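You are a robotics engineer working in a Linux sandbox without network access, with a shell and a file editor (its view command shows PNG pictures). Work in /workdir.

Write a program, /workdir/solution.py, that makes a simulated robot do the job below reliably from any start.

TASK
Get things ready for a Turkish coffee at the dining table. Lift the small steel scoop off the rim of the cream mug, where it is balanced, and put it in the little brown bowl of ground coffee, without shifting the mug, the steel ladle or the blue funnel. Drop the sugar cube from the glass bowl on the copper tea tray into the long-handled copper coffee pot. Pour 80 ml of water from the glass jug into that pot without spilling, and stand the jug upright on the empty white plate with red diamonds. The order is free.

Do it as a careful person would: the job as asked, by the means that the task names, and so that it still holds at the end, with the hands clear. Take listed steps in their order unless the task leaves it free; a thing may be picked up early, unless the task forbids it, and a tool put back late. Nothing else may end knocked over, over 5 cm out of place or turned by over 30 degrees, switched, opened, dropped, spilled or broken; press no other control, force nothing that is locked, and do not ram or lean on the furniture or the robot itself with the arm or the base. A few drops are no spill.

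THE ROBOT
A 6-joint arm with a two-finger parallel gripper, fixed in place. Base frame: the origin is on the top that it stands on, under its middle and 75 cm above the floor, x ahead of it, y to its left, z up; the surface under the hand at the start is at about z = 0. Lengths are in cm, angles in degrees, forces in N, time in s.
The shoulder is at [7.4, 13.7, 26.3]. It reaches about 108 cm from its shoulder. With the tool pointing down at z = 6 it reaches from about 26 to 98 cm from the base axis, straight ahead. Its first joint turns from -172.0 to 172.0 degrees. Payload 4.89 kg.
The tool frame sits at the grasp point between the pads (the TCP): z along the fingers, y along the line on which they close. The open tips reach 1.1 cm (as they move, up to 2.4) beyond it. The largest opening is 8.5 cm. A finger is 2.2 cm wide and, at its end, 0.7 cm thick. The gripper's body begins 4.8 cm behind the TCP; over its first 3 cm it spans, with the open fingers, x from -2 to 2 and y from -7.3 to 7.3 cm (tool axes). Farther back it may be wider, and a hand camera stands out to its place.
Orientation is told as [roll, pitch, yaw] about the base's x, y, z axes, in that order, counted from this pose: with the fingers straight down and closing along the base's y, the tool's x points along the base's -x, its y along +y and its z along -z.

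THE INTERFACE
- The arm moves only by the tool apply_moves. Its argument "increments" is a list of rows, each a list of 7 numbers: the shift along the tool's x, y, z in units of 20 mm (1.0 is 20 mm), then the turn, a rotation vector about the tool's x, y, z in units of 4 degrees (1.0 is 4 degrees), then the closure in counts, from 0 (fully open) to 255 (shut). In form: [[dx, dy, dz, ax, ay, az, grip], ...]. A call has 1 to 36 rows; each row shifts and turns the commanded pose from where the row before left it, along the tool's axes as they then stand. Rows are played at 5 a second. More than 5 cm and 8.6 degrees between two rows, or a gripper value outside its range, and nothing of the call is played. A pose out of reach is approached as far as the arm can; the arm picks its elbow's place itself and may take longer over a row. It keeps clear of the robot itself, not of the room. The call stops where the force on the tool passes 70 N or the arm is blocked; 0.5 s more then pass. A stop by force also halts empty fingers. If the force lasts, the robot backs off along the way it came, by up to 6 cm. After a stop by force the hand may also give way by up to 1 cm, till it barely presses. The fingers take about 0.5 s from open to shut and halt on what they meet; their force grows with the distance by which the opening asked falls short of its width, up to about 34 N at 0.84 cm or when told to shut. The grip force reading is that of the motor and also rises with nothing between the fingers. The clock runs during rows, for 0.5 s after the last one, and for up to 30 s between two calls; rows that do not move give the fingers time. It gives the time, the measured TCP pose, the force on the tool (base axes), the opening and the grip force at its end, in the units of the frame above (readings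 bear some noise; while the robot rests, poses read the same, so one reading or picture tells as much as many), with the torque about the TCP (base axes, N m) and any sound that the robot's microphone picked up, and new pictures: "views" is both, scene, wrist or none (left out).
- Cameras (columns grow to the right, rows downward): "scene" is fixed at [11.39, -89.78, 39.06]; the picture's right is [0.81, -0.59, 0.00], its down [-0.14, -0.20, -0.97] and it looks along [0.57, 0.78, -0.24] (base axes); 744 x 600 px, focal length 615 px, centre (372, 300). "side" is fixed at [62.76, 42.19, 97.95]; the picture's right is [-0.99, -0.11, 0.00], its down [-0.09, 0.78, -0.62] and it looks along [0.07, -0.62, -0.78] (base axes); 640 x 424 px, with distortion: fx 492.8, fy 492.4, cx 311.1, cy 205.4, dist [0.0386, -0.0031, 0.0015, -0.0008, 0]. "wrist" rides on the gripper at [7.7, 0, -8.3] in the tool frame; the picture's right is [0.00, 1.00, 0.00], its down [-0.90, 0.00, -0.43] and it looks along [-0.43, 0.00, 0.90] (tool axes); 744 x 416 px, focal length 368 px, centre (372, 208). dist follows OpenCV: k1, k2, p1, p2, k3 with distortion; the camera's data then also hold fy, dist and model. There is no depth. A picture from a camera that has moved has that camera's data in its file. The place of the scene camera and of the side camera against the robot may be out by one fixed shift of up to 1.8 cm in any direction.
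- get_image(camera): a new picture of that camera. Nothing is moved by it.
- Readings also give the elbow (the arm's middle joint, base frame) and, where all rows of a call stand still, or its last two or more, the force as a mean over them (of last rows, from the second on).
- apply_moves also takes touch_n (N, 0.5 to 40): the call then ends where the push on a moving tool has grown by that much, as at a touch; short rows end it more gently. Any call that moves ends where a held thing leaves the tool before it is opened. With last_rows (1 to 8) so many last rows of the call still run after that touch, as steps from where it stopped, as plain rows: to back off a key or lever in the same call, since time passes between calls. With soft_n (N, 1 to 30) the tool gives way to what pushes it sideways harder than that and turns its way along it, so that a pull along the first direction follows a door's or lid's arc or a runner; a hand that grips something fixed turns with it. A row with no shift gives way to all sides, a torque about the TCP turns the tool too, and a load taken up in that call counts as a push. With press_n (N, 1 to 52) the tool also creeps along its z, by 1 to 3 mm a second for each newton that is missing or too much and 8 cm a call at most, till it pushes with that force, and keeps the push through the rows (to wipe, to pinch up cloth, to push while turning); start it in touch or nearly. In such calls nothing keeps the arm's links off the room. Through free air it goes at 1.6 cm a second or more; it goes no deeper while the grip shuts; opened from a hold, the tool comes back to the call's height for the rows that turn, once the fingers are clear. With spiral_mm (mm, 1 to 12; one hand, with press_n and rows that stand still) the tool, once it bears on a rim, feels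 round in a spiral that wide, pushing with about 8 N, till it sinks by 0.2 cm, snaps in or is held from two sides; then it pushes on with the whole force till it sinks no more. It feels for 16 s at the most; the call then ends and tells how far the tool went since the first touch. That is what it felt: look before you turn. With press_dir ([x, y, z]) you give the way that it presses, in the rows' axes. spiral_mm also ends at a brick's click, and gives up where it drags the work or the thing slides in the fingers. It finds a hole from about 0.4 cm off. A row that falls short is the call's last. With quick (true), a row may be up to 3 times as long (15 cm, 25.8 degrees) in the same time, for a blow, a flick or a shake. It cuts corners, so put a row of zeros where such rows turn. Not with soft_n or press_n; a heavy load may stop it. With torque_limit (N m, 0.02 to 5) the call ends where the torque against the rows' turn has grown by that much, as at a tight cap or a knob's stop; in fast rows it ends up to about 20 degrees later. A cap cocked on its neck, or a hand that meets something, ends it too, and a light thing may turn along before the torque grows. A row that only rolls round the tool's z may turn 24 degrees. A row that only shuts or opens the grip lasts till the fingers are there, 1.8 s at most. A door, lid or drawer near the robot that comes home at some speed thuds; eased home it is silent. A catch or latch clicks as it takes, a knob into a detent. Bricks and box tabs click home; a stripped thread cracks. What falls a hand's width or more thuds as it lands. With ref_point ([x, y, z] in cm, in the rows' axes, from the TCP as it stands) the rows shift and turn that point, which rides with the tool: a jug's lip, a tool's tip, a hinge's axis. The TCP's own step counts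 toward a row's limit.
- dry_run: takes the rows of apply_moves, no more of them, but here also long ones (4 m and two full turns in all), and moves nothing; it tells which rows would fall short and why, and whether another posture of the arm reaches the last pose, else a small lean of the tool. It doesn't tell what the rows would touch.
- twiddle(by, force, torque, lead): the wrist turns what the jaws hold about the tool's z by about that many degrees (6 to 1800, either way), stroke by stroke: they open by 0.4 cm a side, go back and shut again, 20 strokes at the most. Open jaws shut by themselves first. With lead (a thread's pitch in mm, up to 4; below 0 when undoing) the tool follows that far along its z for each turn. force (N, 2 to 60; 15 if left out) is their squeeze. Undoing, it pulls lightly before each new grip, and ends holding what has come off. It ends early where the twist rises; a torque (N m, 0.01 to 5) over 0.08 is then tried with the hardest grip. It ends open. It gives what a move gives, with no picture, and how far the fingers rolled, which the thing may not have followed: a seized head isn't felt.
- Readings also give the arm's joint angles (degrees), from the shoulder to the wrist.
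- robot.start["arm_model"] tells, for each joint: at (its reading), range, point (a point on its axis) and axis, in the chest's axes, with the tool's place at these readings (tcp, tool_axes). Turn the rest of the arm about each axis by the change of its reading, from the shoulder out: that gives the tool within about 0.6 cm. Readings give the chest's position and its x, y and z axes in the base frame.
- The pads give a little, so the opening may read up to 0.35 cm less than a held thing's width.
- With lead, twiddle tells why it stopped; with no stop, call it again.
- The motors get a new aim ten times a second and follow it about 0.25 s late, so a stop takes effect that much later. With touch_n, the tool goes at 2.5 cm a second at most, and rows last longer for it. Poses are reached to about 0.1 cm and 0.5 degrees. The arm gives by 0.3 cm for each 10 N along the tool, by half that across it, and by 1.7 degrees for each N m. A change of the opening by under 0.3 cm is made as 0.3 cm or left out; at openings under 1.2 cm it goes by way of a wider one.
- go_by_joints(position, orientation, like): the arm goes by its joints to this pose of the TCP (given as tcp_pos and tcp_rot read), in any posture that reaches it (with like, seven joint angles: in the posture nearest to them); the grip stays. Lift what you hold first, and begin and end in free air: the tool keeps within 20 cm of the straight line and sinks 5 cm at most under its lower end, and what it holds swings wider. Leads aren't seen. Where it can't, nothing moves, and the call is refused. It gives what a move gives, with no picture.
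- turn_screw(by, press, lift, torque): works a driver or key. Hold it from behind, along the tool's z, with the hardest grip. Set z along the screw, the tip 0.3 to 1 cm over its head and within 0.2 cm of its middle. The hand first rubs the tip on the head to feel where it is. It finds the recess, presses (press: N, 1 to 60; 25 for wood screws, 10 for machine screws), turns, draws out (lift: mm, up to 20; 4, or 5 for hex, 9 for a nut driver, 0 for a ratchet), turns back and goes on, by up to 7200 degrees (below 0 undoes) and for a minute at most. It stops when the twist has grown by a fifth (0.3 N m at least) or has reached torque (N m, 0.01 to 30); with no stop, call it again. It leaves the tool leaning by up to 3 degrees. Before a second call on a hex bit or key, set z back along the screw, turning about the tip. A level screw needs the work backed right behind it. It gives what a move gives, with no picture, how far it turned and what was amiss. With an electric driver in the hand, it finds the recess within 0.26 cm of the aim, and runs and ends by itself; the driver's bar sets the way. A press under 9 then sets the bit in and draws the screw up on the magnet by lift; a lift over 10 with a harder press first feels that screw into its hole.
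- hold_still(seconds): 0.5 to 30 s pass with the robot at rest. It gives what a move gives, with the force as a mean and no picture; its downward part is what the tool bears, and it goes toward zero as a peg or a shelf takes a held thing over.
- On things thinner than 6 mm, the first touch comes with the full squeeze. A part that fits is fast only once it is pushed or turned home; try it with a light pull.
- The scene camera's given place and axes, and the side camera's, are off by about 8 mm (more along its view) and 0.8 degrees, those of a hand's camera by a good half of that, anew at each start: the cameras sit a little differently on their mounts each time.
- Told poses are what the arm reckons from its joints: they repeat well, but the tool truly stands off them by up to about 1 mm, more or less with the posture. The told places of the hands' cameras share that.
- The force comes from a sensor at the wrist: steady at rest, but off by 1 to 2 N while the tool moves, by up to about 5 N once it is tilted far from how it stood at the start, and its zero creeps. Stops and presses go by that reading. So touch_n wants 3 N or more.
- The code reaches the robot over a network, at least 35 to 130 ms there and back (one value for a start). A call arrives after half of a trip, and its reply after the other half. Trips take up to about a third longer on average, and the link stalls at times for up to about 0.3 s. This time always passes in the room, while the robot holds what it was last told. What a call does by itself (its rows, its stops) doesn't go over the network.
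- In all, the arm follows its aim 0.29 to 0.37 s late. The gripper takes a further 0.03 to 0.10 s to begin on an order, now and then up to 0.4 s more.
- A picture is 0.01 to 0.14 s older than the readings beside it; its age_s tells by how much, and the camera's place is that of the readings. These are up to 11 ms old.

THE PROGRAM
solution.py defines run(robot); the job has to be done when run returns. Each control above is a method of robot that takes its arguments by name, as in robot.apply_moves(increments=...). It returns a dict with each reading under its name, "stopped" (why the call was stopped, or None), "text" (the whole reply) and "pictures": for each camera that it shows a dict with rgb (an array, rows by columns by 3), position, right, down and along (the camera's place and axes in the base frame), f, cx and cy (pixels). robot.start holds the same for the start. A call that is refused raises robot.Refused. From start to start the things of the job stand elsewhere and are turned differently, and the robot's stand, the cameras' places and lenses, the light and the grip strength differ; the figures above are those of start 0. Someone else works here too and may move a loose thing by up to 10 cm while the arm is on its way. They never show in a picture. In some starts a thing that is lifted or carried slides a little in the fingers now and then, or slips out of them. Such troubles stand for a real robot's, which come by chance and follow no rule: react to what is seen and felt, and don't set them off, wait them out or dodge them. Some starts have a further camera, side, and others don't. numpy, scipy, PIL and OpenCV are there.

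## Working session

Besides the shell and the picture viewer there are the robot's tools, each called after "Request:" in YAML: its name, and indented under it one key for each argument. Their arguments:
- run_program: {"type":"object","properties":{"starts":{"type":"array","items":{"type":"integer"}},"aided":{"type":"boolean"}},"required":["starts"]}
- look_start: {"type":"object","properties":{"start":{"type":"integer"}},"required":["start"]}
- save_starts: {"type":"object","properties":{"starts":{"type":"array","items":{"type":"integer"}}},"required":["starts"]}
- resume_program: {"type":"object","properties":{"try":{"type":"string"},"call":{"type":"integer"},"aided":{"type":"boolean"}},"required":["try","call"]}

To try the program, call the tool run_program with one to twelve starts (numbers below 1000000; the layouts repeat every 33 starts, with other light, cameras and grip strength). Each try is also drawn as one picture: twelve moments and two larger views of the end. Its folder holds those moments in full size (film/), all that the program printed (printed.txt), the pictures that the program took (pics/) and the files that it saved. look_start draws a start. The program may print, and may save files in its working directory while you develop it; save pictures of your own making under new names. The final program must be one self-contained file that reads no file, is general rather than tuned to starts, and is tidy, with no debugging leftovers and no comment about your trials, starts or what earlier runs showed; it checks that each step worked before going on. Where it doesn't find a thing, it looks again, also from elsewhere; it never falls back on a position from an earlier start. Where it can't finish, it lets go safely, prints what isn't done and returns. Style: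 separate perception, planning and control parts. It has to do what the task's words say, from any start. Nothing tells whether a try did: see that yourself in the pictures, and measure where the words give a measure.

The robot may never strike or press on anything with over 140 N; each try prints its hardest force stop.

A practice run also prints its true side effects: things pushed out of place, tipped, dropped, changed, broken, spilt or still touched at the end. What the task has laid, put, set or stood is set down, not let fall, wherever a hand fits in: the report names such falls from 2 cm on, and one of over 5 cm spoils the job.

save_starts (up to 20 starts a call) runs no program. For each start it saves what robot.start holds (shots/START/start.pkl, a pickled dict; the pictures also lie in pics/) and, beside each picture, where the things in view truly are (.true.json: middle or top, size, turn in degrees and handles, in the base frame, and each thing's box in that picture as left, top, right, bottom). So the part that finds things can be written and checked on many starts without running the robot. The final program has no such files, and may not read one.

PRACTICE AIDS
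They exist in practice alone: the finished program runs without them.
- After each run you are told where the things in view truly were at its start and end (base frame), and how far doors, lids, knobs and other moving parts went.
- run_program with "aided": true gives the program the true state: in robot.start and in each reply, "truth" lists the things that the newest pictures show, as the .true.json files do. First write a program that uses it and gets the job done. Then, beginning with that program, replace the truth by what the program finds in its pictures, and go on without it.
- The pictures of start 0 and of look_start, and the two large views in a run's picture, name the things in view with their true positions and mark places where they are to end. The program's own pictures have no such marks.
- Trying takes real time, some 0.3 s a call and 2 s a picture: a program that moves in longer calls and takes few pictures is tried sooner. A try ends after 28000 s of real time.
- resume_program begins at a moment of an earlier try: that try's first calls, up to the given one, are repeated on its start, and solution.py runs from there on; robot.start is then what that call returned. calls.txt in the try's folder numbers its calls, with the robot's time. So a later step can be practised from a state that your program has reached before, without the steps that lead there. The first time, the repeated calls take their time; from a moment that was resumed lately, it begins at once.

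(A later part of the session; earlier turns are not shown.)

Request:
run_program:
  starts: [8,10,15,17,18,19,20,21,38,40,56,62]
  aided: true

```text
start 8: the program ran to its end; ended at 432 s after 194 calls; force stops 0; side effects: none; picture: runs/019_start8/film.png
truly, at the start (base frame, cm): ladle middle [111.0, -27.0, 4.8], turned 90.0 degrees; funnel middle [122.0, -26.0, 6.7], turned 90.0 degrees; mug middle [101.0, -27.8, 5.2], turned -90.0 degrees; coffee scoop middle [101.0, -24.3, 9.9], turned 90.0 degrees; ground coffee bowl middle [78.0, -28.5, 1.5], turned -8.0 degrees; sugar cube middle [46.1, -39.4, 1.5], turned 4.0 degrees; copper coffee pot middle [71.5, -43.0, 5.3], turned 180.0 degrees; glass jug middle [76.2, -6.7, 8.5], turned -10.0 degrees; meze plate middle [49.7, -3.2, 1.3], turned -50.0 degrees; tea glass middle [41.0, -26.0, 5.6], turned 0.0 degrees; coffee mill crank middle [23.5, -31.0, 19.3], turned to -0.0 degrees (shut 0.0, open 360.0); tea glass middle [53.0, -26.0, 5.6], turned 0.0 degrees
truly, at the end (base frame, cm): ladle middle [111.0, -27.0, 4.8], turned 90.0 degrees; funnel middle [122.0, -26.0, 6.7], turned 90.0 degrees; mug middle [101.0, -27.8, 5.2], turned -90.0 degrees; coffee scoop middle [76.1, -25.5, 2.5], turned 116.0 degrees; ground coffee bowl middle [78.0, -28.5, 1.5], turned -8.0 degrees; sugar cube middle [76.9, -42.6, 1.0], turned 14.0 degrees; copper coffee pot middle [71.5, -43.0, 5.3], turned 180.0 degrees; glass jug middle [51.1, -5.3, 9.5], turned -54.0 degrees; meze plate middle [49.7, -3.2, 1.3], turned -50.0 degrees; tea glass middle [53.0, -26.0, 5.6], turned 0.0 degrees; tea saucer middle [53.0, -26.0, 1.5], turned 0.0 degrees; tea spoon middle [55.5, -36.1, 0.6], turned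 90.0 degrees; tea tray middle [47.0, -32.0, 1.0], turned 0.0 degrees; sugar bowl middle [47.0, -38.6, 2.0], turned -1.0 degrees; tea glass middle [41.0, -26.0, 5.6], turned 0.0 degrees; tea saucer middle [41.0, -26.0, 1.5], turned 0.0 degrees
truly, parts that move: coffee mill crank turns from 0 (shut) to 360 (open) degrees: -0 at the start, -0 to -0 on the way, -0 at the end
Trouble: the jug has slid too far in the fingers to pour from it
Trouble: the jug has slid too far in the fingers to pour from it
All done, with 79 ml in the pot.

start 10: the program ran to its end; ended at 368 s after 142 calls; force stops 0; side effects: cezve tipped; sugar cube on the floor; spilled 75 ml or g; cezve was pushed out of place; cezve is still touched; something was spilt; picture: runs/019_start10/film.png
truly, at the start (base frame, cm): ladle middle [111.0, -27.0, 4.8], turned 90.0 degrees; funnel middle [122.0, -26.0, 6.7], turned 90.0 degrees; mug middle [101.0, -27.8, 5.2], turned -90.0 degrees; coffee scoop middle [101.0, -24.3, 9.9], turned 90.0 degrees; ground coffee bowl middle [76.1, -19.1, 1.5], turned -50.0 degrees; sugar cube middle [46.1, -39.4, 1.5], turned 4.0 degrees; copper coffee pot middle [71.5, -43.0, 5.3], turned 180.0 degrees; glass jug middle [75.2, 5.0, 8.5], turned -156.0 degrees; meze plate middle [49.5, -4.1, 1.3], turned -163.0 degrees
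truly, at the end (base frame, cm): ladle middle [111.0, -27.0, 4.8], turned 90.0 degrees; funnel middle [122.0, -26.0, 6.7], turned 90.0 degrees; mug middle [101.0, -27.8, 5.2], turned -90.0 degrees; coffee scoop middle [74.0, -16.0, 2.5], turned 116.0 degrees; ground coffee bowl middle [76.1, -19.1, 1.5], turned -50.0 degrees; sugar cube middle [39.1, 34.1, -74.2], turned 3.0 degrees; copper coffee pot middle [40.9, 38.2, 44.2], turned -110.0 degrees; glass jug middle [49.7, -6.3, 9.5], turned -81.0 degrees; meze plate middle [49.5, -4.1, 1.3], turned -163.0 degrees
truly, parts that move: coffee mill crank turns from 0 (shut) to 360 (open) degrees: -0 at the start, -0 to -0 on the way, -0 at the end
All done, with 81 ml in the pot.
emptied 0.0 [45. 40. 42.] 1.0

start 15: the program ran to its end; ended at 290 s after 125 calls; force stops 0; side effects: none; picture: runs/019_start15/film.png
truly, at the start (base frame, cm): ladle middle [111.0, -27.0, 4.8], turned 90.0 degrees; funnel middle [122.0, -26.0, 6.7], turned 90.0 degrees; mug middle [101.0, -27.8, 5.2], turned -90.0 degrees; coffee scoop middle [101.0, -24.3, 9.9], turned 90.0 degrees; ground coffee bowl middle [73.3, -28.8, 1.5], turned -109.0 degrees; sugar cube middle [46.1, -39.4, 1.5], turned 4.0 degrees; copper coffee pot middle [71.5, -43.0, 5.3], turned 180.0 degrees; glass jug middle [76.5, -0.4, 8.5], turned 17.0 degrees; meze plate middle [48.4, -5.0, 1.3], turned -158.0 degrees
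truly, at the end (base frame, cm): ladle middle [111.0, -27.0, 4.8], turned 90.0 degrees; funnel middle [122.0, -26.0, 6.7], turned 90.0 degrees; mug middle [101.0, -27.8, 5.2], turned -90.0 degrees; coffee scoop middle [76.4, -26.8, 2.5], turned 25.0 degrees; ground coffee bowl middle [73.3, -28.8, 1.5], turned -109.0 degrees; sugar cube middle [76.7, -42.8, 1.0], turned 53.0 degrees; copper coffee pot middle [71.5, -43.0, 5.3], turned 180.0 degrees; glass jug middle [49.9, -7.2, 9.5], turned -54.0 degrees; meze plate middle [48.4, -5.0, 1.3], turned -158.0 degrees; tea glass middle [53.0, -26.0, 5.6], turned 0.0 degrees; tea saucer middle [53.0, -26.0, 1.5], turned 0.0 degrees; tea spoon middle [55.5, -36.1, 0.6], turned 90.0 degrees; tea tray middle [47.0, -32.0, 1.0], turned 0.0 degrees; sugar bowl middle [46.9, -38.7, 2.0], turned -1.0 degrees; tea glass middle [41.0, -26.0, 5.6], turned 0.0 degrees; tea saucer middle [41.0, -26.0, 1.5], turned 0.0 degrees
truly, parts that move: coffee mill crank turns from 0 (shut) to 360 (open) degrees: -0 at the start, -0 to -0 on the way, -0 at the end
All done, with 77 ml in the pot.

start 17: the program ran to its end; ended at 301 s after 125 calls; force stops 0; side effects: none; picture: runs/019_start17/film.png
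truly, at the start (base frame, cm): ladle middle [111.0, -27.0, 4.8], turned 90.0 degrees; funnel middle [122.0, -26.0, 6.7], turned 90.0 degrees; mug middle [101.0, -27.8, 5.2], turned -90.0 degrees; coffee scoop middle [101.0, -24.3, 9.9], turned 90.0 degrees; ground coffee bowl middle [76.8, -26.8, 1.5], turned -87.0 degrees; sugar cube middle [46.1, -39.4, 1.5], turned 4.0 degrees; copper coffee pot middle [71.5, -43.0, 5.3], turned 180.0 degrees; glass jug middle [87.5, 1.3, 8.5], turned -173.0 degrees; meze plate middle [51.2, 2.6, 1.3], turned 175.0 degrees; coffee mill crank middle [23.5, -31.0, 19.3], turned to -0.0 degrees (shut 0.0, open 360.0); nutcracker lever middle [20.1, -65.0, 16.9], turned to -0.0 degrees (shut 0.0, open 60.0); tea spoon middle [38.5, -36.1, 0.6], turned 90.0 degrees; sugar bowl middle [47.0, -38.5, 2.0], turned 0.0 degrees; hand coffee mill middle [23.5, -25.0, 8.5], turned 180.0 degrees; tea glass middle [41.0, -26.0, 5.6], turned 0.0 degrees; walnut middle [47.2, -63.0, 2.6], turned -90.0 degrees
truly, at the end (base frame, cm): ladle middle [111.0, -27.0, 4.8], turned 90.0 degrees; funnel middle [122.0, -26.0, 6.7], turned 90.0 degrees; mug middle [101.0, -27.8, 5.2], turned -90.0 degrees; coffee scoop middle [74.7, -23.8, 2.5], turned 117.0 degrees; ground coffee bowl middle [76.8, -26.8, 1.5], turned -87.0 degrees; sugar cube middle [77.1, -42.5, 1.0], turned 2.0 degrees; copper coffee pot middle [71.5, -43.0, 5.3], turned -180.0 degrees; glass jug middle [52.7, 0.8, 9.6], turned -54.0 degrees; meze plate middle [51.2, 2.6, 1.3], turned 175.0 degrees; tea glass middle [53.0, -26.0, 5.6], turned 0.0 degrees; tea saucer middle [53.0, -26.0, 1.5], turned 0.0 degrees; tea spoon middle [55.5, -36.1, 0.6], turned 90.0 degrees; tea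 tray middle [47.0, -32.0, 1.0], turned 0.0 degrees; sugar bowl middle [46.9, -38.7, 2.0], turned 0.0 degrees; tea glass middle [41.0, -26.0, 5.6], turned 0.0 degrees; tea saucer middle [41.0, -26.0, 1.5], turned 0.0 degrees
truly, parts that move: coffee mill crank turns from 0 (shut) to 360 (open) degrees: -0 at the start, -0 to -0 on the way, -0 at the end; nutcracker lever turns from 0 (shut) to 60 (open) degrees: -0 at the start, -0 to -0 on the way, -0 at the end
All done, with 83 ml in the pot.

start 18: the program ran to its end; ended at 304 s after 126 calls; force stops 0; side effects: none; picture: runs/019_start18/film.png
truly, at the start (base frame, cm): ladle middle [111.0, -27.0, 4.8], turned 90.0 degrees; funnel middle [122.0, -26.0, 6.7], turned 90.0 degrees; mug middle [101.0, -27.8, 5.2], turned -90.0 degrees; coffee scoop middle [101.0, -24.3, 9.9], turned 90.0 degrees; ground coffee bowl middle [80.8, -20.4, 1.5], turned 51.0 degrees; sugar cube middle [46.1, -39.4, 1.5], turned 4.0 degrees; copper coffee pot middle [71.5, -43.0, 5.3], turned 180.0 degrees; glass jug middle [77.8, 2.8, 8.5], turned -79.0 degrees; meze plate middle [42.9, -3.8, 1.3], turned 14.0 degrees; tea glass middle [53.0, -26.0, 5.6], turned 0.0 degrees; tea saucer middle [53.0, -26.0, 1.5], turned 0.0 degrees; tea glass middle [41.0, -26.0, 5.6], turned 0.0 degrees; tea saucer middle [41.0, -26.0, 1.5], turned 0.0 degrees; tea tray middle [47.0, -32.0, 1.0], turned 0.0 degrees; tea spoon middle [55.5, -36.1, 0.6], turned 90.0 degrees
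truly, at the end (base frame, cm): ladle middle [111.0, -27.0, 4.8], turned 90.0 degrees; funnel middle [122.0, -26.0, 6.7], turned 90.0 degrees; mug middle [101.0, -27.8, 5.2], turned -90.0 degrees; coffee scoop middle [78.6, -17.6, 2.5], turned 115.0 degrees; ground coffee bowl middle [80.8, -20.4, 1.5], turned 51.0 degrees; sugar cube middle [77.2, -42.6, 1.0], turned 34.0 degrees; copper coffee pot middle [71.5, -43.0, 5.3], turned -180.0 degrees; glass jug middle [44.5, -6.0, 9.5], turned -54.0 degrees; meze plate middle [42.9, -3.8, 1.3], turned 14.0 degrees; tea glass middle [53.0, -26.0, 5.6], turned 0.0 degrees; tea saucer middle [53.0, -26.0, 1.5], turned 0.0 degrees; tea spoon middle [55.5, -36.1, 0.6], turned 90.0 degrees; tea tray middle [47.0, -32.0, 1.0], turned 0.0 degrees; round baking tray middle [112.0, -27.0, 1.8], turned 0.0 degrees; tea glass middle [41.0, -26.0, 5.6], turned 0.0 degrees; sugar bowl middle [47.0, -38.6, 2.0], turned 0.0 degrees
truly, parts that move: coffee mill crank turns from 0 (shut) to 360 (open) degrees: -0 at the start, -0 to -0 on the way, -0 at the end
All done, with 81 ml in the pot.

start 19: the program ran to its end; ended at 359 s after 137 calls; force stops 0; side effects: cezve tipped; sugar cube on the floor; spilled 67 ml or g; cezve was pushed out of place; cezve is still touched; something was spilt; picture: runs/019_start19/film.png
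truly, at the start (base frame, cm): ladle middle [111.0, -27.0, 4.8], turned 90.0 degrees; funnel middle [122.0, -26.0, 6.7], turned 90.0 degrees; mug middle [101.0, -27.8, 5.2], turned -90.0 degrees; coffee scoop middle [101.0, -24.3, 9.9], turned 90.0 degrees; ground coffee bowl middle [76.8, -22.0, 1.5], turned 70.0 degrees; sugar cube middle [46.1, -39.4, 1.5], turned 4.0 degrees; copper coffee pot middle [71.5, -43.0, 5.3], turned 180.0 degrees; glass jug middle [74.8, 8.3, 8.5], turned 174.0 degrees; meze plate middle [38.4, -4.4, 1.3], turned -54.0 degrees; tea glass middle [53.0, -26.0, 5.6], turned 0.0 degrees; tea glass middle [41.0, -26.0, 5.6], turned 0.0 degrees; coffee mill crank middle [23.5, -31.0, 19.3], turned to -0.0 degrees (shut 0.0, open 360.0); tea saucer middle [53.0, -26.0, 1.5], turned 0.0 degrees; tea saucer middle [41.0, -26.0, 1.5], turned 0.0 degrees
truly, at the end (base frame, cm): ladle middle [111.0, -27.0, 4.8], turned 90.0 degrees; funnel middle [122.0, -26.0, 6.7], turned 90.0 degrees; mug middle [101.0, -27.8, 5.2], turned -90.0 degrees; coffee scoop middle [74.6, -19.0, 2.5], turned 118.0 degrees; ground coffee bowl middle [76.8, -22.0, 1.5], turned 70.0 degrees; sugar cube middle [62.7, 4.1, -74.4], turned 78.0 degrees; copper coffee pot middle [41.0, 38.2, 44.1], turned -108.0 degrees; glass jug middle [39.8, -6.7, 9.5], turned -54.0 degrees; meze plate middle [38.4, -4.4, 1.3], turned -54.0 degrees
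truly, parts that move: coffee mill crank turns from 0 (shut) to 360 (open) degrees: -0 at the start, -0 to -0 on the way, -0 at the end
All done, with 77 ml in the pot.
emptied 0.0 [45. 40. 42.] 1.09

start 20: the program ran to its end; ended at 352 s after 138 calls; force stops 0; side effects: cezve tipped; sugar cube on the floor; spilled 75 ml or g; cezve was pushed out of place; cezve is still touched; something was spilt; picture: runs/019_start20/film.png
truly, at the start (base frame, cm): ladle middle [111.0, -27.0, 4.8], turned 90.0 degrees; funnel middle [122.0, -26.0, 6.7], turned 90.0 degrees; mug middle [101.0, -27.8, 5.2], turned -90.0 degrees; coffee scoop middle [101.0, -24.3, 9.9], turned 90.0 degrees; ground coffee bowl middle [82.8, -26.5, 1.5], turned 163.0 degrees; sugar cube middle [46.1, -39.4, 1.5], turned 4.0 degrees; copper coffee pot middle [71.5, -43.0, 5.3], turned 180.0 degrees; glass jug middle [78.2, -8.8, 8.5], turned 56.0 degrees; meze plate middle [47.9, -0.5, 1.3], turned 141.0 degrees
truly, at the end (base frame, cm): ladle middle [111.0, -27.0, 4.8], turned 90.0 degrees; funnel middle [122.0, -26.0, 6.7], turned 90.0 degrees; mug middle [101.0, -27.8, 5.2], turned -90.0 degrees; coffee scoop middle [80.7, -23.5, 2.5], turned 115.0 degrees; ground coffee bowl middle [82.8, -26.5, 1.5], turned 163.0 degrees; sugar cube middle [60.1, 48.6, -74.4], turned -121.0 degrees; copper coffee pot middle [40.7, 38.1, 44.0], turned -112.0 degrees; glass jug middle [49.2, 1.6, 9.5], turned 54.0 degrees; meze plate middle [47.9, -0.5, 1.3], turned 141.0 degrees
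truly, parts that move: coffee mill crank turns from 0 (shut) to 360 (open) degrees: -0 at the start, -0 to -0 on the way, -0 at the end
All done, with 84 ml in the pot.
emptied 0.0 [45. 40. 42.] 1.05

start 21: the program ran to its end; ended at 386 s after 143 calls; force stops 0; side effects: cezve tipped; sugar cube on the floor; spilled 73 ml or g; cezve was pushed out of place; cezve is still touched; something was spilt; picture: runs/019_start21/film.png
truly, at the start (base frame, cm): ladle middle [111.0, -27.0, 4.8], turned 90.0 degrees; funnel middle [122.0, -26.0, 6.7], turned 90.0 degrees; mug middle [101.0, -27.8, 5.2], turned -90.0 degrees; coffee scoop middle [101.0, -24.3, 9.9], turned 90.0 degrees; ground coffee bowl middle [67.4, -24.2, 1.5], turned -178.0 degrees; sugar cube middle [46.1, -39.4, 1.5], turned 4.0 degrees; copper coffee pot middle [71.5, -43.0, 5.3], turned 180.0 degrees; glass jug middle [81.4, -0.3, 8.5], turned -3.0 degrees; meze plate middle [53.5, 3.9, 1.3], turned 117.0 degrees; coffee mill crank middle [23.5, -31.0, 19.3], turned to -0.0 degrees (shut 0.0, open 360.0); tea glass middle [41.0, -26.0, 5.6], turned 0.0 degrees; tea glass middle [53.0, -26.0, 5.6], turned 0.0 degrees; tea saucer middle [41.0, -26.0, 1.5], turned 0.0 degrees; tea saucer middle [53.0, -26.0, 1.5], turned 0.0 degrees; hand coffee mill middle [23.5, -25.0, 8.5], turned 180.0 degrees; tea tray middle [47.0, -32.0, 1.0], turned 0.0 degrees
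truly, at the end (base frame, cm): ladle middle [111.0, -27.0, 4.8], turned 90.0 degrees; funnel middle [122.0, -26.0, 6.7], turned 90.0 degrees; mug middle [101.0, -27.8, 5.2], turned -90.0 degrees; coffee scoop middle [70.9, -26.0, 2.6], turned -34.0 degrees; ground coffee bowl middle [67.4, -24.2, 1.5], turned -178.0 degrees; sugar cube middle [51.1, 34.5, -74.4], turned 110.0 degrees; copper coffee pot middle [41.1, 38.2, 44.3], turned -107.0 degrees; glass jug middle [55.0, 1.7, 9.5], turned -54.0 degrees; meze plate middle [53.5, 3.9, 1.3], turned 117.0 degrees
truly, parts that move: coffee mill crank turns from 0 (shut) to 360 (open) degrees: -0 at the start, -0 to -0 on the way, -0 at the end
All done, with 80 ml in the pot.
emptied 0.0 [45. 40. 42.] 1.07

start 38: the program ran to its end; ended at 339 s after 137 calls; force stops 0; side effects: cezve tipped; sugar cube on the floor; spilled 78 ml or g; cezve was pushed out of place; cezve is still touched; something was spilt; picture: runs/019_start38/film.png
truly, at the start (base frame, cm): ladle middle [111.0, -27.0, 4.8], turned 90.0 degrees; funnel middle [122.0, -26.0, 6.7], turned 90.0 degrees; mug middle [99.9, -25.2, 5.2], turned 86.0 degrees; coffee scoop middle [99.7, -28.7, 9.9], turned -94.0 degrees; ground coffee bowl middle [80.7, -16.4, 1.5], turned 24.0 degrees; sugar cube middle [46.1, -39.4, 1.5], turned 4.0 degrees; copper coffee pot middle [71.5, -43.0, 5.3], turned 180.0 degrees; glass jug middle [86.1, 8.5, 8.5], turned 4.0 degrees; meze plate middle [58.6, 2.8, 1.3], turned -161.0 degrees
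truly, at the end (base frame, cm): ladle middle [111.0, -27.0, 4.8], turned 90.0 degrees; funnel middle [122.0, -26.0, 6.7], turned 90.0 degrees; mug middle [99.9, -25.2, 5.2], turned 86.0 degrees; coffee scoop middle [82.9, -19.3, 2.5], turned -40.0 degrees; ground coffee bowl middle [80.7, -16.4, 1.5], turned 24.0 degrees; sugar cube middle [76.0, 20.4, -74.4], turned 129.0 degrees; copper coffee pot middle [40.4, 38.4, 44.2], turned -112.0 degrees; glass jug middle [59.8, 0.9, 9.5], turned -55.0 degrees; meze plate middle [58.6, 2.8, 1.3], turned -162.0 degrees
truly, parts that move: coffee mill crank turns from 0 (shut) to 360 (open) degrees: -0 at the start, -0 to -0 on the way, -0 at the end
All done, with 80 ml in the pot.
emptied 0.0 [45. 40. 42.] 0.83

start 40: the program ran to its end; ended at 380 s after 139 calls; force stops 0; side effects: cezve tipped; sugar cube on the floor; spilled 70 ml or g; cezve was pushed out of place; cezve is still touched; something was spilt; picture: runs/019_start40/film.png
truly, at the start (base frame, cm): ladle middle [111.0, -27.0, 4.8], turned 90.0 degrees; funnel middle [122.0, -26.0, 6.7], turned 90.0 degrees; mug middle [101.0, -27.8, 5.2], turned -90.0 degrees; coffee scoop middle [101.0, -24.3, 9.9], turned 90.0 degrees; ground coffee bowl middle [64.1, -10.7, 1.5], turned 11.0 degrees; sugar cube middle [46.1, -39.4, 1.5], turned 4.0 degrees; copper coffee pot middle [71.5, -43.0, 5.3], turned 180.0 degrees; glass jug middle [85.8, 2.6, 8.5], turned -86.0 degrees; meze plate middle [40.5, -3.9, 1.3], turned 148.0 degrees; nutcracker lever middle [20.1, -65.0, 16.9], turned to -0.0 degrees (shut 0.0, open 60.0); coffee mill crank middle [23.5, -31.0, 19.3], turned to -0.0 degrees (shut 0.0, open 360.0); lever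 nutcracker middle [25.7, -65.0, 3.6], turned 0.0 degrees; hand coffee mill middle [23.5, -25.0, 8.5], turned 180.0 degrees; tea spoon middle [38.5, -36.1, 0.6], turned 90.0 degrees; walnut middle [47.2, -63.0, 2.6], turned -90.0 degrees; walnut middle [50.0, -60.2, 2.6], turned -180.0 degrees
truly, at the end (base frame, cm): ladle middle [111.0, -27.0, 4.8], turned 90.0 degrees; funnel middle [122.0, -26.0, 6.7], turned 90.0 degrees; mug middle [101.0, -27.8, 5.2], turned -90.0 degrees; coffee scoop middle [62.0, -7.6, 2.6], turned 118.0 degrees; ground coffee bowl middle [64.1, -10.7, 1.5], turned 11.0 degrees; sugar cube middle [47.2, 34.8, -74.4], turned 75.0 degrees; copper coffee pot middle [40.9, 38.3, 44.4], turned -109.0 degrees; glass jug middle [41.8, -5.8, 9.5], turned -55.0 degrees; meze plate middle [40.5, -3.9, 1.3], turned 148.0 degrees
truly, parts that move: nutcracker lever turns from 0 (shut) to 60 (open) degrees: -0 at the start, -0 to -0 on the way, -0 at the end; coffee mill crank turns from 0 (shut) to 360 (open) degrees: -0 at the start, -0 to -0 on the way, -0 at the end
All done, with 77 ml in the pot.
emptied 0.0 [45. 40. 42.] 1.0

start 56: the program ran to its end; ended at 307 s after 132 calls; force stops 0; side effects: none; picture: runs/019_start56/film.png
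truly, at the start (base frame, cm): ladle middle [22.6, -31.1, 4.8], turned -45.0 degrees; funnel middle [15.6, -39.6, 6.7], turned -45.0 degrees; mug middle [33.0, -24.2, 5.2], turned 131.0 degrees; coffee scoop middle [35.3, -26.8, 9.9], turned -50.0 degrees; ground coffee bowl middle [60.0, -32.1, 1.5], turned 69.0 degrees; sugar cube middle [59.8, 23.5, 1.5], turned -131.0 degrees; copper coffee pot middle [39.3, 8.2, 5.3], turned 45.0 degrees; glass jug middle [67.5, -15.0, 8.5], turned 5.0 degrees; meze plate middle [90.5, -2.5, 1.3], turned 97.0 degrees; walnut middle [38.3, 35.5, 2.6], turned -45.0 degrees; walnut middle [42.3, 35.5, 2.6], turned 45.0 degrees; walnut middle [38.3, 39.5, 2.6], turned -135.0 degrees; walnut middle [42.3, 39.5, 2.6], turned 135.0 degrees; meze plate middle [40.3, 37.5, 1.3], turned -135.0 degrees; sugar bowl middle [59.8, 22.3, 2.0], turned -135.0 degrees; tea spoon middle [55.4, 14.6, 0.6], turned -45.0 degrees
truly, at the end (base frame, cm): ladle middle [22.6, -31.1, 4.8], turned -45.0 degrees; funnel middle [15.6, -39.6, 6.7], turned -45.0 degrees; mug middle [33.0, -24.2, 5.2], turned 131.0 degrees; coffee scoop middle [63.5, -32.2, 2.5], turned 0.0 degrees; ground coffee bowl middle [60.0, -32.1, 1.5], turned 69.0 degrees; sugar cube middle [35.0, 4.0, 1.0], turned 174.0 degrees; copper coffee pot middle [39.3, 8.2, 5.3], turned 45.0 degrees; glass jug middle [93.1, -3.5, 9.5], turned -14.0 degrees; meze plate middle [90.5, -2.5, 1.3], turned 97.0 degrees; tea glass middle [64.3, 9.2, 5.6], turned -135.0 degrees; tea saucer middle [64.3, 9.2, 1.5], turned -135.0 degrees; round baking tray middle [21.9, -31.8, 1.8], turned -135.0 degrees
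truly, parts that move: coffee mill crank turns from 0 (shut) to 360 (open) degrees: -0 at the start, -0 to -0 on the way, -0 at the end
All done, with 81 ml in the pot.

start 62: the program crashed; ended at 522 s after 235 calls; force stops 0; side effects: cezve was pushed out of place; cezve is still touched; picture: runs/019_start62/film.png
truly, at the start (base frame, cm): ladle middle [29.7, -24.0, 4.8], turned -45.0 degrees; funnel middle [22.6, -32.5, 6.7], turned -45.0 degrees; mug middle [35.2, -15.0, 5.2], turned -48.0 degrees; coffee scoop middle [32.9, -12.4, 9.9], turned 132.0 degrees; ground coffee bowl middle [45.8, -4.0, 1.5], turned 8.0 degrees; sugar cube middle [66.8, 30.6, 1.5], turned -131.0 degrees; copper coffee pot middle [46.3, 15.2, 5.3], turned 45.0 degrees; glass jug middle [63.2, -14.2, 8.5], turned -135.0 degrees; meze plate middle [102.3, 13.5, 1.3], turned 63.0 degrees; round baking tray middle [29.0, -24.7, 1.8], turned -135.0 degrees
truly, at the end (base frame, cm): ladle middle [29.9, -24.2, 4.8], turned -46.0 degrees; funnel middle [22.5, -32.8, 6.7], turned -46.0 degrees; mug middle [35.4, -15.4, 5.2], turned -49.0 degrees; coffee scoop middle [42.5, -6.2, 2.6], turned -150.0 degrees; ground coffee bowl middle [45.7, -4.0, 1.5], turned 8.0 degrees; sugar cube middle [31.8, -62.9, 34.4], turned -139.0 degrees; copper coffee pot middle [32.9, -56.0, 39.6], turned 91.0 degrees; glass jug middle [99.1, 13.3, 9.5], turned -173.0 degrees; meze plate middle [102.2, 13.6, 1.3], turned 63.0 degrees
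truly, parts that move: coffee mill crank turns from 0 (shut) to 360 (open) degrees: -0 at the start, -0 to -0 on the way, -0 at the end
Trouble: the jug has slid too far in the fingers to pour from it
Trouble: the load has slipped in the fingers or out of them
Trouble: the load has slipped in the fingers or out of them
Not done: pour the water into the pot (the load has slipped in the fingers or out of them)
Traceback (most recent call last):
  File "solution.py", line 1607, in run
    note('cpu', round(time.process_time() - t0)); AFTER(JOB[0])
                                                  ~~~~~^^^^^^^^
  File "solution.py", line 1628, in AFTER
    pot = job.places['pot']; empty_pot(job.arm, job.planner, pot.p, pot.yaw)
                             ~~~~~~~~~^^^^^^^^^^^^^^^^^^^^^^^^^^^^^^^^^^^^^^
  File "solution.py", line 1624, in empty_pot
    a.move(pl.route(a.posture, kin.joints(H), 20), STEADY)
    ~~~~~~^^^^^^^^^^^^^^^^^^^^^^^^^^^^^^^^^^^^^^^^^^^^^^^^
  File "solution.py", line 1079, in move
    self.move_rows(poses)
    ~~~~~~~~~~~~~~^^^^^^^
  File "solution.py", line 1073, in move_rows
    stop = self.play(poses)
  File "solution.py", line 1065, in play
    note_miss(self, poses)
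    ~~~~~~~~~^^^^^^^^^^^^^
  File "solution.py", line 1588, in note_miss
    if arm.reading['t'] > 520: raise Late
                               ^^^^^^^^^^
<run_path>.Late
```

```bash
cd /workdir; ls; wc -l src/* dev/*; cat src/10_head.py src/15_things.py src/20_view.py src/30_find.py
```

```text
dev
mk.sh
mont.py
pics
runs
shots
solution.py
src
start0
tt.py
v
   105 src/10_head.py
    25 src/15_things.py
   135 src/20_view.py
   104 src/30_find.py
    49 src/32_outline.py
   157 src/34_locate.py
    52 src/36_gauge.py
    78 src/40_kin.py
   306 src/50_plan.py
    96 src/60_arm.py
   424 src/70_job.py
    85 dev/base0.py
    58 dev/cal0.py
    12 dev/crop.py
    15 dev/d1.py
     5 dev/dry.py
    30 dev/e1.py
    16 dev/e10.py
     4 dev/e11.py
    18 dev/e2.py
    21 dev/e3.py
    35 dev/e4.py
    31 dev/e5.py
    42 dev/e6.py
    91 dev/e7.py
    15 dev/e8.py
    77 dev/e9.py
     8 dev/ed.py
    20 dev/empty.py
    45 dev/fake.py
    11 dev/film.py
     1 dev/fix.npy
    17 dev/load.py
    65 dev/log.py
    14 dev/logs.py
    19 dev/m1.py
    14 dev/mont.py
     1 dev/mount_008_start1.pkl
     0 dev/mount_008_start23.pkl
     0 dev/mount_008_start27.pkl
     1 dev/mount_008_start29.pkl
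     0 dev/mount_008_start5.pkl
     0 dev/mount_008_start9.pkl
     1 dev/mount_012_start1.pkl
     0 dev/mount_012_start23.pkl
     0 dev/mount_012_start9.pkl
    15 dev/p1.py
    44 dev/tmp_arm.py
    13 dev/truth.py
     8 dev/vol.py
  2383 total
"""Gets things ready for a Turkish coffee: sugar and water into the pot, jug onto the plate, scoop into the bowl.

Parts: geometry, perception (pictures -> places), planning (places -> arm paths), control (paths -> robot calls)
and the job itself. Lengths are in cm, angles in degrees, forces in N, volumes in ml.
"""
from contextlib import suppress
from copy import copy
from dataclasses import dataclass
from itertools import product

import cv2
import numpy as np
from scipy.ndimage import gaussian_filter1d
from scipy.optimize import brentq, least_squares
from scipy.spatial.transform import Rotation


class Trouble(Exception):
    """A step could not be done as planned."""


# ======================================================================================================================
# Geometry
# ======================================================================================================================

UP = np.array([0.0, 0.0, 1.0])
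TOOL_DOWN = np.diag([-1.0, 1.0, -1.0])


def unit(v):
    v = np.asarray(v, float)
    return v / np.linalg.norm(v)


def heading(deg):
    """Level unit vector(s) at this compass angle."""
    a = np.radians(deg)
    return np.stack([np.cos(a), np.sin(a), np.zeros_like(a)], -1)


def bearing(v):
    return float(np.degrees(np.arctan2(v[1], v[0])))


def wrap(deg, period=360.0):
    return (deg + period / 2) % period - period / 2


def at_height(p, z):
    return np.array([p[0], p[1], z], float)


def apart(a, b):
    """Level distance."""
    return float(np.hypot(a[0] - b[0], a[1] - b[1]))


def turn(axis, deg):
    return cv2.Rodrigues(unit(axis) * np.radians(deg))[0]


def turn_between(a, b):
    """Rotation vector in degrees, in the axes of a, that takes orientation a to b."""
    return np.degrees(Rotation.from_matrix(a.T @ b).as_rotvec())


def tool_axes(z, y):
    """The orientation with the fingers along z, closing as nearly as possible along y."""
    z = unit(z)
    y = unit(y - z * np.dot(y, z))
    return np.column_stack([np.cross(y, z), y, z])


def eased(count):
    """Fractions of a way, from rest to rest."""
    return (1 - np.cos(np.pi * np.arange(1, count + 1) / count)) / 2


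@dataclass
class Pose:
    p: np.ndarray
    R: np.ndarray

    @property
    def yaw(self):
        return bearing(self.R[:, 0])

    def world(self, local):
        return self.p + np.asarray(local, float) @ self.R.T

    def local(self, world):
        return (np.asarray(world, float) - self.p) @ self.R

    def shifted(self, by):
        return Pose(self.p + by, self.R)

    def then(self, other):
        return Pose(self.world(other.p), self.R @ other.R)

    def inverse(self):
        return Pose(-self.p @ self.R, self.R.T)


def upright(p, yaw=0.0):
    return Pose(np.asarray(p, float), turn(UP, yaw))


# ======================================================================================================================
# The things of the job
# ======================================================================================================================

# A round thing's frame lies in the middle of its foot, with x toward its handle.
# The jug's wall has ten flats, and a corner under the handle.
JUG_PROFILE = np.array([(4.8, 0), (5.2, 2.5), (5.4, 5), (5.2, 8), (4.8, 11), (4.4, 14.5), (4.8, 17.1)])  # radius, z
JUG_HANDLE = np.array([(6.5, 14.4), (8.3, 14.2), (10, 14), (9.9, 11.5), (9.8, 9), (9.6, 6.6), (7.5, 5.9)])
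JUG_RIM, JUG_HEIGHT = JUG_PROFILE[-1]
JUG_PINCH = np.array([4.35, 0, 12.8])
POT_RIM, POT_HEIGHT, POT_BELLY, POT_INSIDE, POT_FLOOR = 3.55, 8.3, 4.1, 3.9, 0.08
MUG_RIM, MUG_HEIGHT = 3.9, 9.9
BOWL_RIM, BOWL_HEIGHT = 4.4, 2.9
PLATE_RIM, PLATE_HEIGHT, PLATE_FLOOR = 8.5, 2.5, 1.0
MILL_RIM, MILL_HEIGHT = 5.0, 16.9
TRAY_RIM, TRAY_HEIGHT, TEA_GLASS_HEIGHT = 14.5, 2.0, 10.0
# The cube's frame lies in the middle of its top.
CUBE_SIDE, CUBE_HEIGHT, SUGAR_BOWL_FLOOR = 1.6, 1.1, 0.9
# The scoop's frame lies half way along it, in the plane of its cup's rim and its handle's top, with x along the handle.
SCOOP_CUP, SCOOP_CUP_RIM, SCOOP_CUP_DEPTH, SCOOP_END, SCOOP_HANDLE = -4.35, 2.0, 1.7, 6.55, 0.95
SCOOP_PINCH = 4.7
SCOOP_ON_MUG = Pose(np.array([1.55, 0, 10.65]), turn([0, 1, 0], 8.5))
WATER_WANTED = 80.0


# ======================================================================================================================
# Perception
# ======================================================================================================================

def ramp(value, low, high):
    """0 at low, 1 at high, and flat beyond."""
    return np.clip((value - low) / (high - low), 0, 1)


def blurred(image, sigma):
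    return cv2.GaussianBlur(image, (0, 0), sigma)


def grid(centre, reach, step):
    """A square of level points about a centre: rows along y, columns along x."""
    ticks = np.arange(-round(reach / step), round(reach / step) + 1) * step
    return np.stack(np.meshgrid(centre[0] + ticks, centre[1] + ticks), -1)


def lifted(points, z):
    return np.concatenate([points[..., :2], np.full(points.shape[:-1] + (1,), z)], -1)


class View:
    """A picture of the hand's camera, its colours and the camera's pose."""

    def __init__(self, picture, mount):
        axes = np.column_stack([picture[key] for key in ("right", "down", "along")])
        self.told = Pose(np.array(picture["position"], float), Rotation.from_matrix(axes).as_matrix())
        self.pose = self.told.then(mount)
        self.focal, self.centre = picture["f"], np.array([picture["cx"], picture["cy"]]) - 0.5
        self.logs = np.log(blurred(np.asarray(picture["rgb"], np.float32), 0.6) + 8)
        rows, columns = np.indices(self.logs.shape[:2])
        down, aside = (rows - self.centre[1]) / self.focal, np.abs(columns - self.centre[0]) / self.focal
        under_tip, outward = down - 0.04 - 0.01 * picture["opening"], aside + 0.05 - 0.044 * picture["opening"]
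        fingers = (under_tip > 0) & (outward > 0) & (outward < 0.27 + 0.8 * under_tip)
        self.clear = (~fingers).astype(np.float32)

        slope = (cv2.Sobel(self.logs, cv2.CV_32F, 1, 0) + 1j * cv2.Sobel(self.logs, cv2.CV_32F, 0, 1)) / 8
        edges = (slope ** 2).sum(2) / (cv2.dilate((np.abs(slope) ** 2).sum(2), np.ones((3, 3))) + 0.004)
        self.edges = np.dstack([edges.real, edges.imag])

        light = self.logs.mean(2)
        pale = np.ptp(self.logs, axis=2) < 0.35
        white = np.median(self.logs[pale & (light >= np.percentile(light[pale], 80))], axis=0)
        red, green, blue = np.moveaxis(self.logs - white, 2, 0)
        self.light, self.warmth = (red + green + blue) / 3, red - blue
        self.redness, self.yellowness = red - green, green - blue

    def pixels(self, points):
        local = self.pose.local(points)
        return local[..., :2] / np.maximum(local[..., 2:], 1e-3) * self.focal + self.centre

    def hit(self, pixels, z):
        """Where the rays of these pixels meet the level z."""
        rays = lifted((pixels - self.centre) / self.focal, 1.0) @ self.pose.R.T
        return self.pose.p + rays * (z - self.pose.p[2]) / rays[..., 2:]

    def sample(self, image, points):
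        """The image's values at a two-dimensional array of points; 0 outside of the picture."""
        at = np.clip(self.pixels(points), -9, 9999).astype(np.float32)
        return cv2.remap(np.asarray(image, np.float32), at, None, cv2.INTER_LINEAR)

    def sees(self, points):
        return self.sample(self.clear, points) > 0.99

    def through(self, clear):
        """The same view with another part of it counted as clear."""
        other = copy(self)
        other.clear = clear
        return other


def table_matches(views, step=0.15, half=18, search=20):
    """Pairs of pixels (view, pixel, other view, pixel) that show the same patch of the table."""
    points = lifted(grid(np.mean([view.hit(view.centre, 0) for view in views], axis=0), 60, step), 0.0)
    maps = []
    for view in views:
        top = view.sample(view.light, points)
        seen = cv2.erode(view.sees(points).astype(np.uint8), np.ones((2 * half + 8,) * 2), borderValue=0)
        maps.append((blurred(top, 1.0) - blurred(top, 6.0), seen))
    matches = []
    for i, (first, seen) in enumerate(maps):
        for j, (second, also_seen) in enumerate(maps[:i]):
            for row, column in np.argwhere((seen & also_seen)[::24, ::24]) * 24:
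                patch, window = (cv2.getRectSubPix(image, (2 * size + 1,) * 2, (float(column), float(row)))
                                 for image, size in ((first, half), (second, half + search)))
                if patch.std() < 0.04:
                    continue
                likeness = cv2.matchTemplate(window, patch, cv2.TM_CCOEFF_NORMED)
                if likeness[1:-1, 1:-1].max() >= max(0.75, likeness.max()):
                    shift = np.r_[(summit(likeness) - search) * step, 0]
                    matches.append([i, *views[i].pixels(points[row, column]),
                                    j, *views[j].pixels(points[row, column] + shift)])
    return np.array(matches).reshape(-1, 6)


def summit(scores):
    """Column and row of the highest score, between the samples."""
    row, column = np.unravel_index(np.argmax(scores), scores.shape)
    return np.array([crest(scores[row], column), crest(scores[:, column], row)])


def crest(values, index):
    if not 0 < index < len(values) - 1:
        return float(index)
    before, at, after = values[index - 1:index + 2]
    return index + 0.5 * (before - after) / min(before - 2 * at + after, -1e-12)


def calibrate_mount(views):
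    """The small error of the camera's told pose, found by making the views agree on the table's pattern."""
    def remount(x):
        mount = Pose(x[:3], Rotation.from_rotvec(x[3:], degrees=True).as_matrix())
        for view in views:
            view.pose = view.told.then(mount)
        return mount

    def misfit(x):
        remount(x)
        spots = np.zeros((2, len(matches), 3))
        for side, half in enumerate((matches[:, :3], matches[:, 3:])):
            for k, view in enumerate(views):
                spots[side, half[:, 0] == k] = view.hit(half[half[:, 0] == k, 1:], 0.05)
        gaps = (spots[0] - spots[1])[:, :2].ravel() / noise
        return np.r_[np.sign(gaps) * np.sqrt(np.log1p(gaps ** 2)), x / 0.6]

    error = np.zeros(6)
    for noises in ((0.4, 0.12), (0.04,)):
        matches = table_matches(views)
        for noise in noises:
            error = least_squares(misfit, error, bounds=(-2.5, 2.5), x_scale=0.1).x
    return remount(error)


def light(view):
    return view.light


def redness(view):
    return view.redness


def red(view):
    return ramp(view.redness, 0.4, 0.7) * ramp(view.yellowness, 0.25, 0.1)


def copper(view):
    return ramp(view.redness, 0.15, 0.3) * ramp(view.yellowness, 0.12, 0.25)


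def brass(view):
    return ramp(view.yellowness - view.redness, 0.2, 0.45)


def white(view):
    return ramp(view.light, -0.7, -0.3) * ramp(view.redness, 0.18, 0.08)


def coloured(view):
    return ramp(np.abs(view.redness), 0.08, 0.2)


# Round things: the radius and height of the rim, and rings (colour, inner and outer radius, height) with the mean
# values at which a ring speaks against the thing and for it.
ROUND_THINGS = {
    "plate": (PLATE_RIM, PLATE_HEIGHT, [(red, 5.8, 7.8, 2, 0.03, 0.12), (light, 0, 4.5, 1, -0.7, -0.3),
                                        (coloured, 0, 4.5, 1, 0.2, 0.05)]),
    "tray": (TRAY_RIM, TRAY_HEIGHT, [(copper, 12, 14, 1.2, 0.2, 0.6)]),
    "pot": (POT_RIM, POT_HEIGHT, [(redness, 3.2, 3.8, POT_HEIGHT, 0.02, 0.1), (redness, 0, 2.4, POT_HEIGHT, 0.2, 0.08),
                                  (brass, 5, 14, 9.5, 0.001, 0.007)]),
    "bowl": (BOWL_RIM, BOWL_HEIGHT, [(light, 0, 2.3, 1.8, -1.0, -1.7), (redness, 3.3, 4.2, 2.7, 0.12, 0.3),
                                     (light, 5.2, 6.5, 0, -1.4, -0.9)]),
    "mug": (MUG_RIM, MUG_HEIGHT, [(light, 3.4, 3.9, MUG_HEIGHT, -0.7, -0.4), (light, 0, 3, MUG_HEIGHT, -0.15, -0.35),
                                  (coloured, 0, 5, MUG_HEIGHT, 0.2, 0.05)]),
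    "jug": (JUG_RIM - 0.1, JUG_HEIGHT, [(light, 4.4, 4.9, JUG_HEIGHT, -0.3, -0.55), (redness, 0, 3, 6, 0.2, 0.08),
                                        (light, 0, 3, JUG_HEIGHT, -1.3, -0.9)]),
    "mill": (MILL_RIM, MILL_HEIGHT, [(brass, 3, 5, 16, 0.1, 0.4)]),
}


def edge_field(view, points):
    """The edges on a level grid as complex numbers: length 0..1 for their clearness, twice their normal's angle."""
    top = view.sample(view.logs, points)
    slope = cv2.Sobel(top, cv2.CV_32F, 1, 0) + 1j * cv2.Sobel(top, cv2.CV_32F, 0, 1)
    return (slope ** 2).sum(2) / ((np.abs(slope) ** 2).sum(2) + 0.15) * view.sees(points)


def spread(image, kernel):
    return cv2.filter2D(np.ascontiguousarray(image, np.float32), -1, kernel.astype(np.float32),
                        borderType=cv2.BORDER_CONSTANT)


def ring(inner, outer, step):
    """Weights that average over a ring, and each one's angle from the middle."""
    x, y = np.moveaxis(grid((0, 0), outer + step, step), 2, 0)
    radius = np.hypot(x, y)
    weights = ramp(radius - inner, -step / 2, step / 2) * ramp(outer - radius, -step / 2, step / 2)
    return weights / weights.sum(), np.arctan2(y, x)


def ring_mean(view, image, points, inner, outer, step):
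    """The image's mean over what is in sight of a level ring about each grid point."""
    weights, sight = ring(inner, outer, step)[0], view.sees(points)
    return spread(view.sample(image, points) * sight, weights) / np.maximum(spread(sight, weights), 0.2)


def rim_map(view, points, radius, step):
    """How much of a level circle about each grid point lies along edges, and how much of it is in sight."""
    weights, angle = ring(radius - step * 0.75, radius + step * 0.75, step)
    field = edge_field(view, points)
    along = spread(field.real, weights * np.cos(2 * angle)) + spread(field.imag, weights * np.sin(2 * angle))
    seen = spread(view.sees(points), weights)
    return np.maximum(along, 0) / np.maximum(seen, 0.7), seen


def round_thing_map(name, views, points, step):
    """The evidence, 0..1, for a round thing that stands at each grid point."""
    radius, height, rings = ROUND_THINGS[name]
    total, count = 0.0, 0.0
    for view in views:
        score, seen = rim_map(view, points + height * UP, radius, step)
        for colour, inner, outer, z, against, in_favour in rings:
            score = score * ramp(ring_mean(view, colour(view), points + z * UP, inner, outer, step), against, in_favour)
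        weight = ramp(seen, 0.55, 0.9)
        total, count = total + weight * cv2.dilate(score, np.ones((3, 3))), count + weight
    return total / np.maximum(count, 1.0)


def peaks(scores, points, count, gap):
    """The highest (score, point) pairs that lie at least a gap apart."""
    scores, found = scores.copy(), []
    for _ in range(count):
        index = np.unravel_index(np.argmax(scores), scores.shape)
        found.append((float(scores[index]), points[index]))
        scores[np.linalg.norm(points - points[index], axis=2) < gap] = 0
    return found
```

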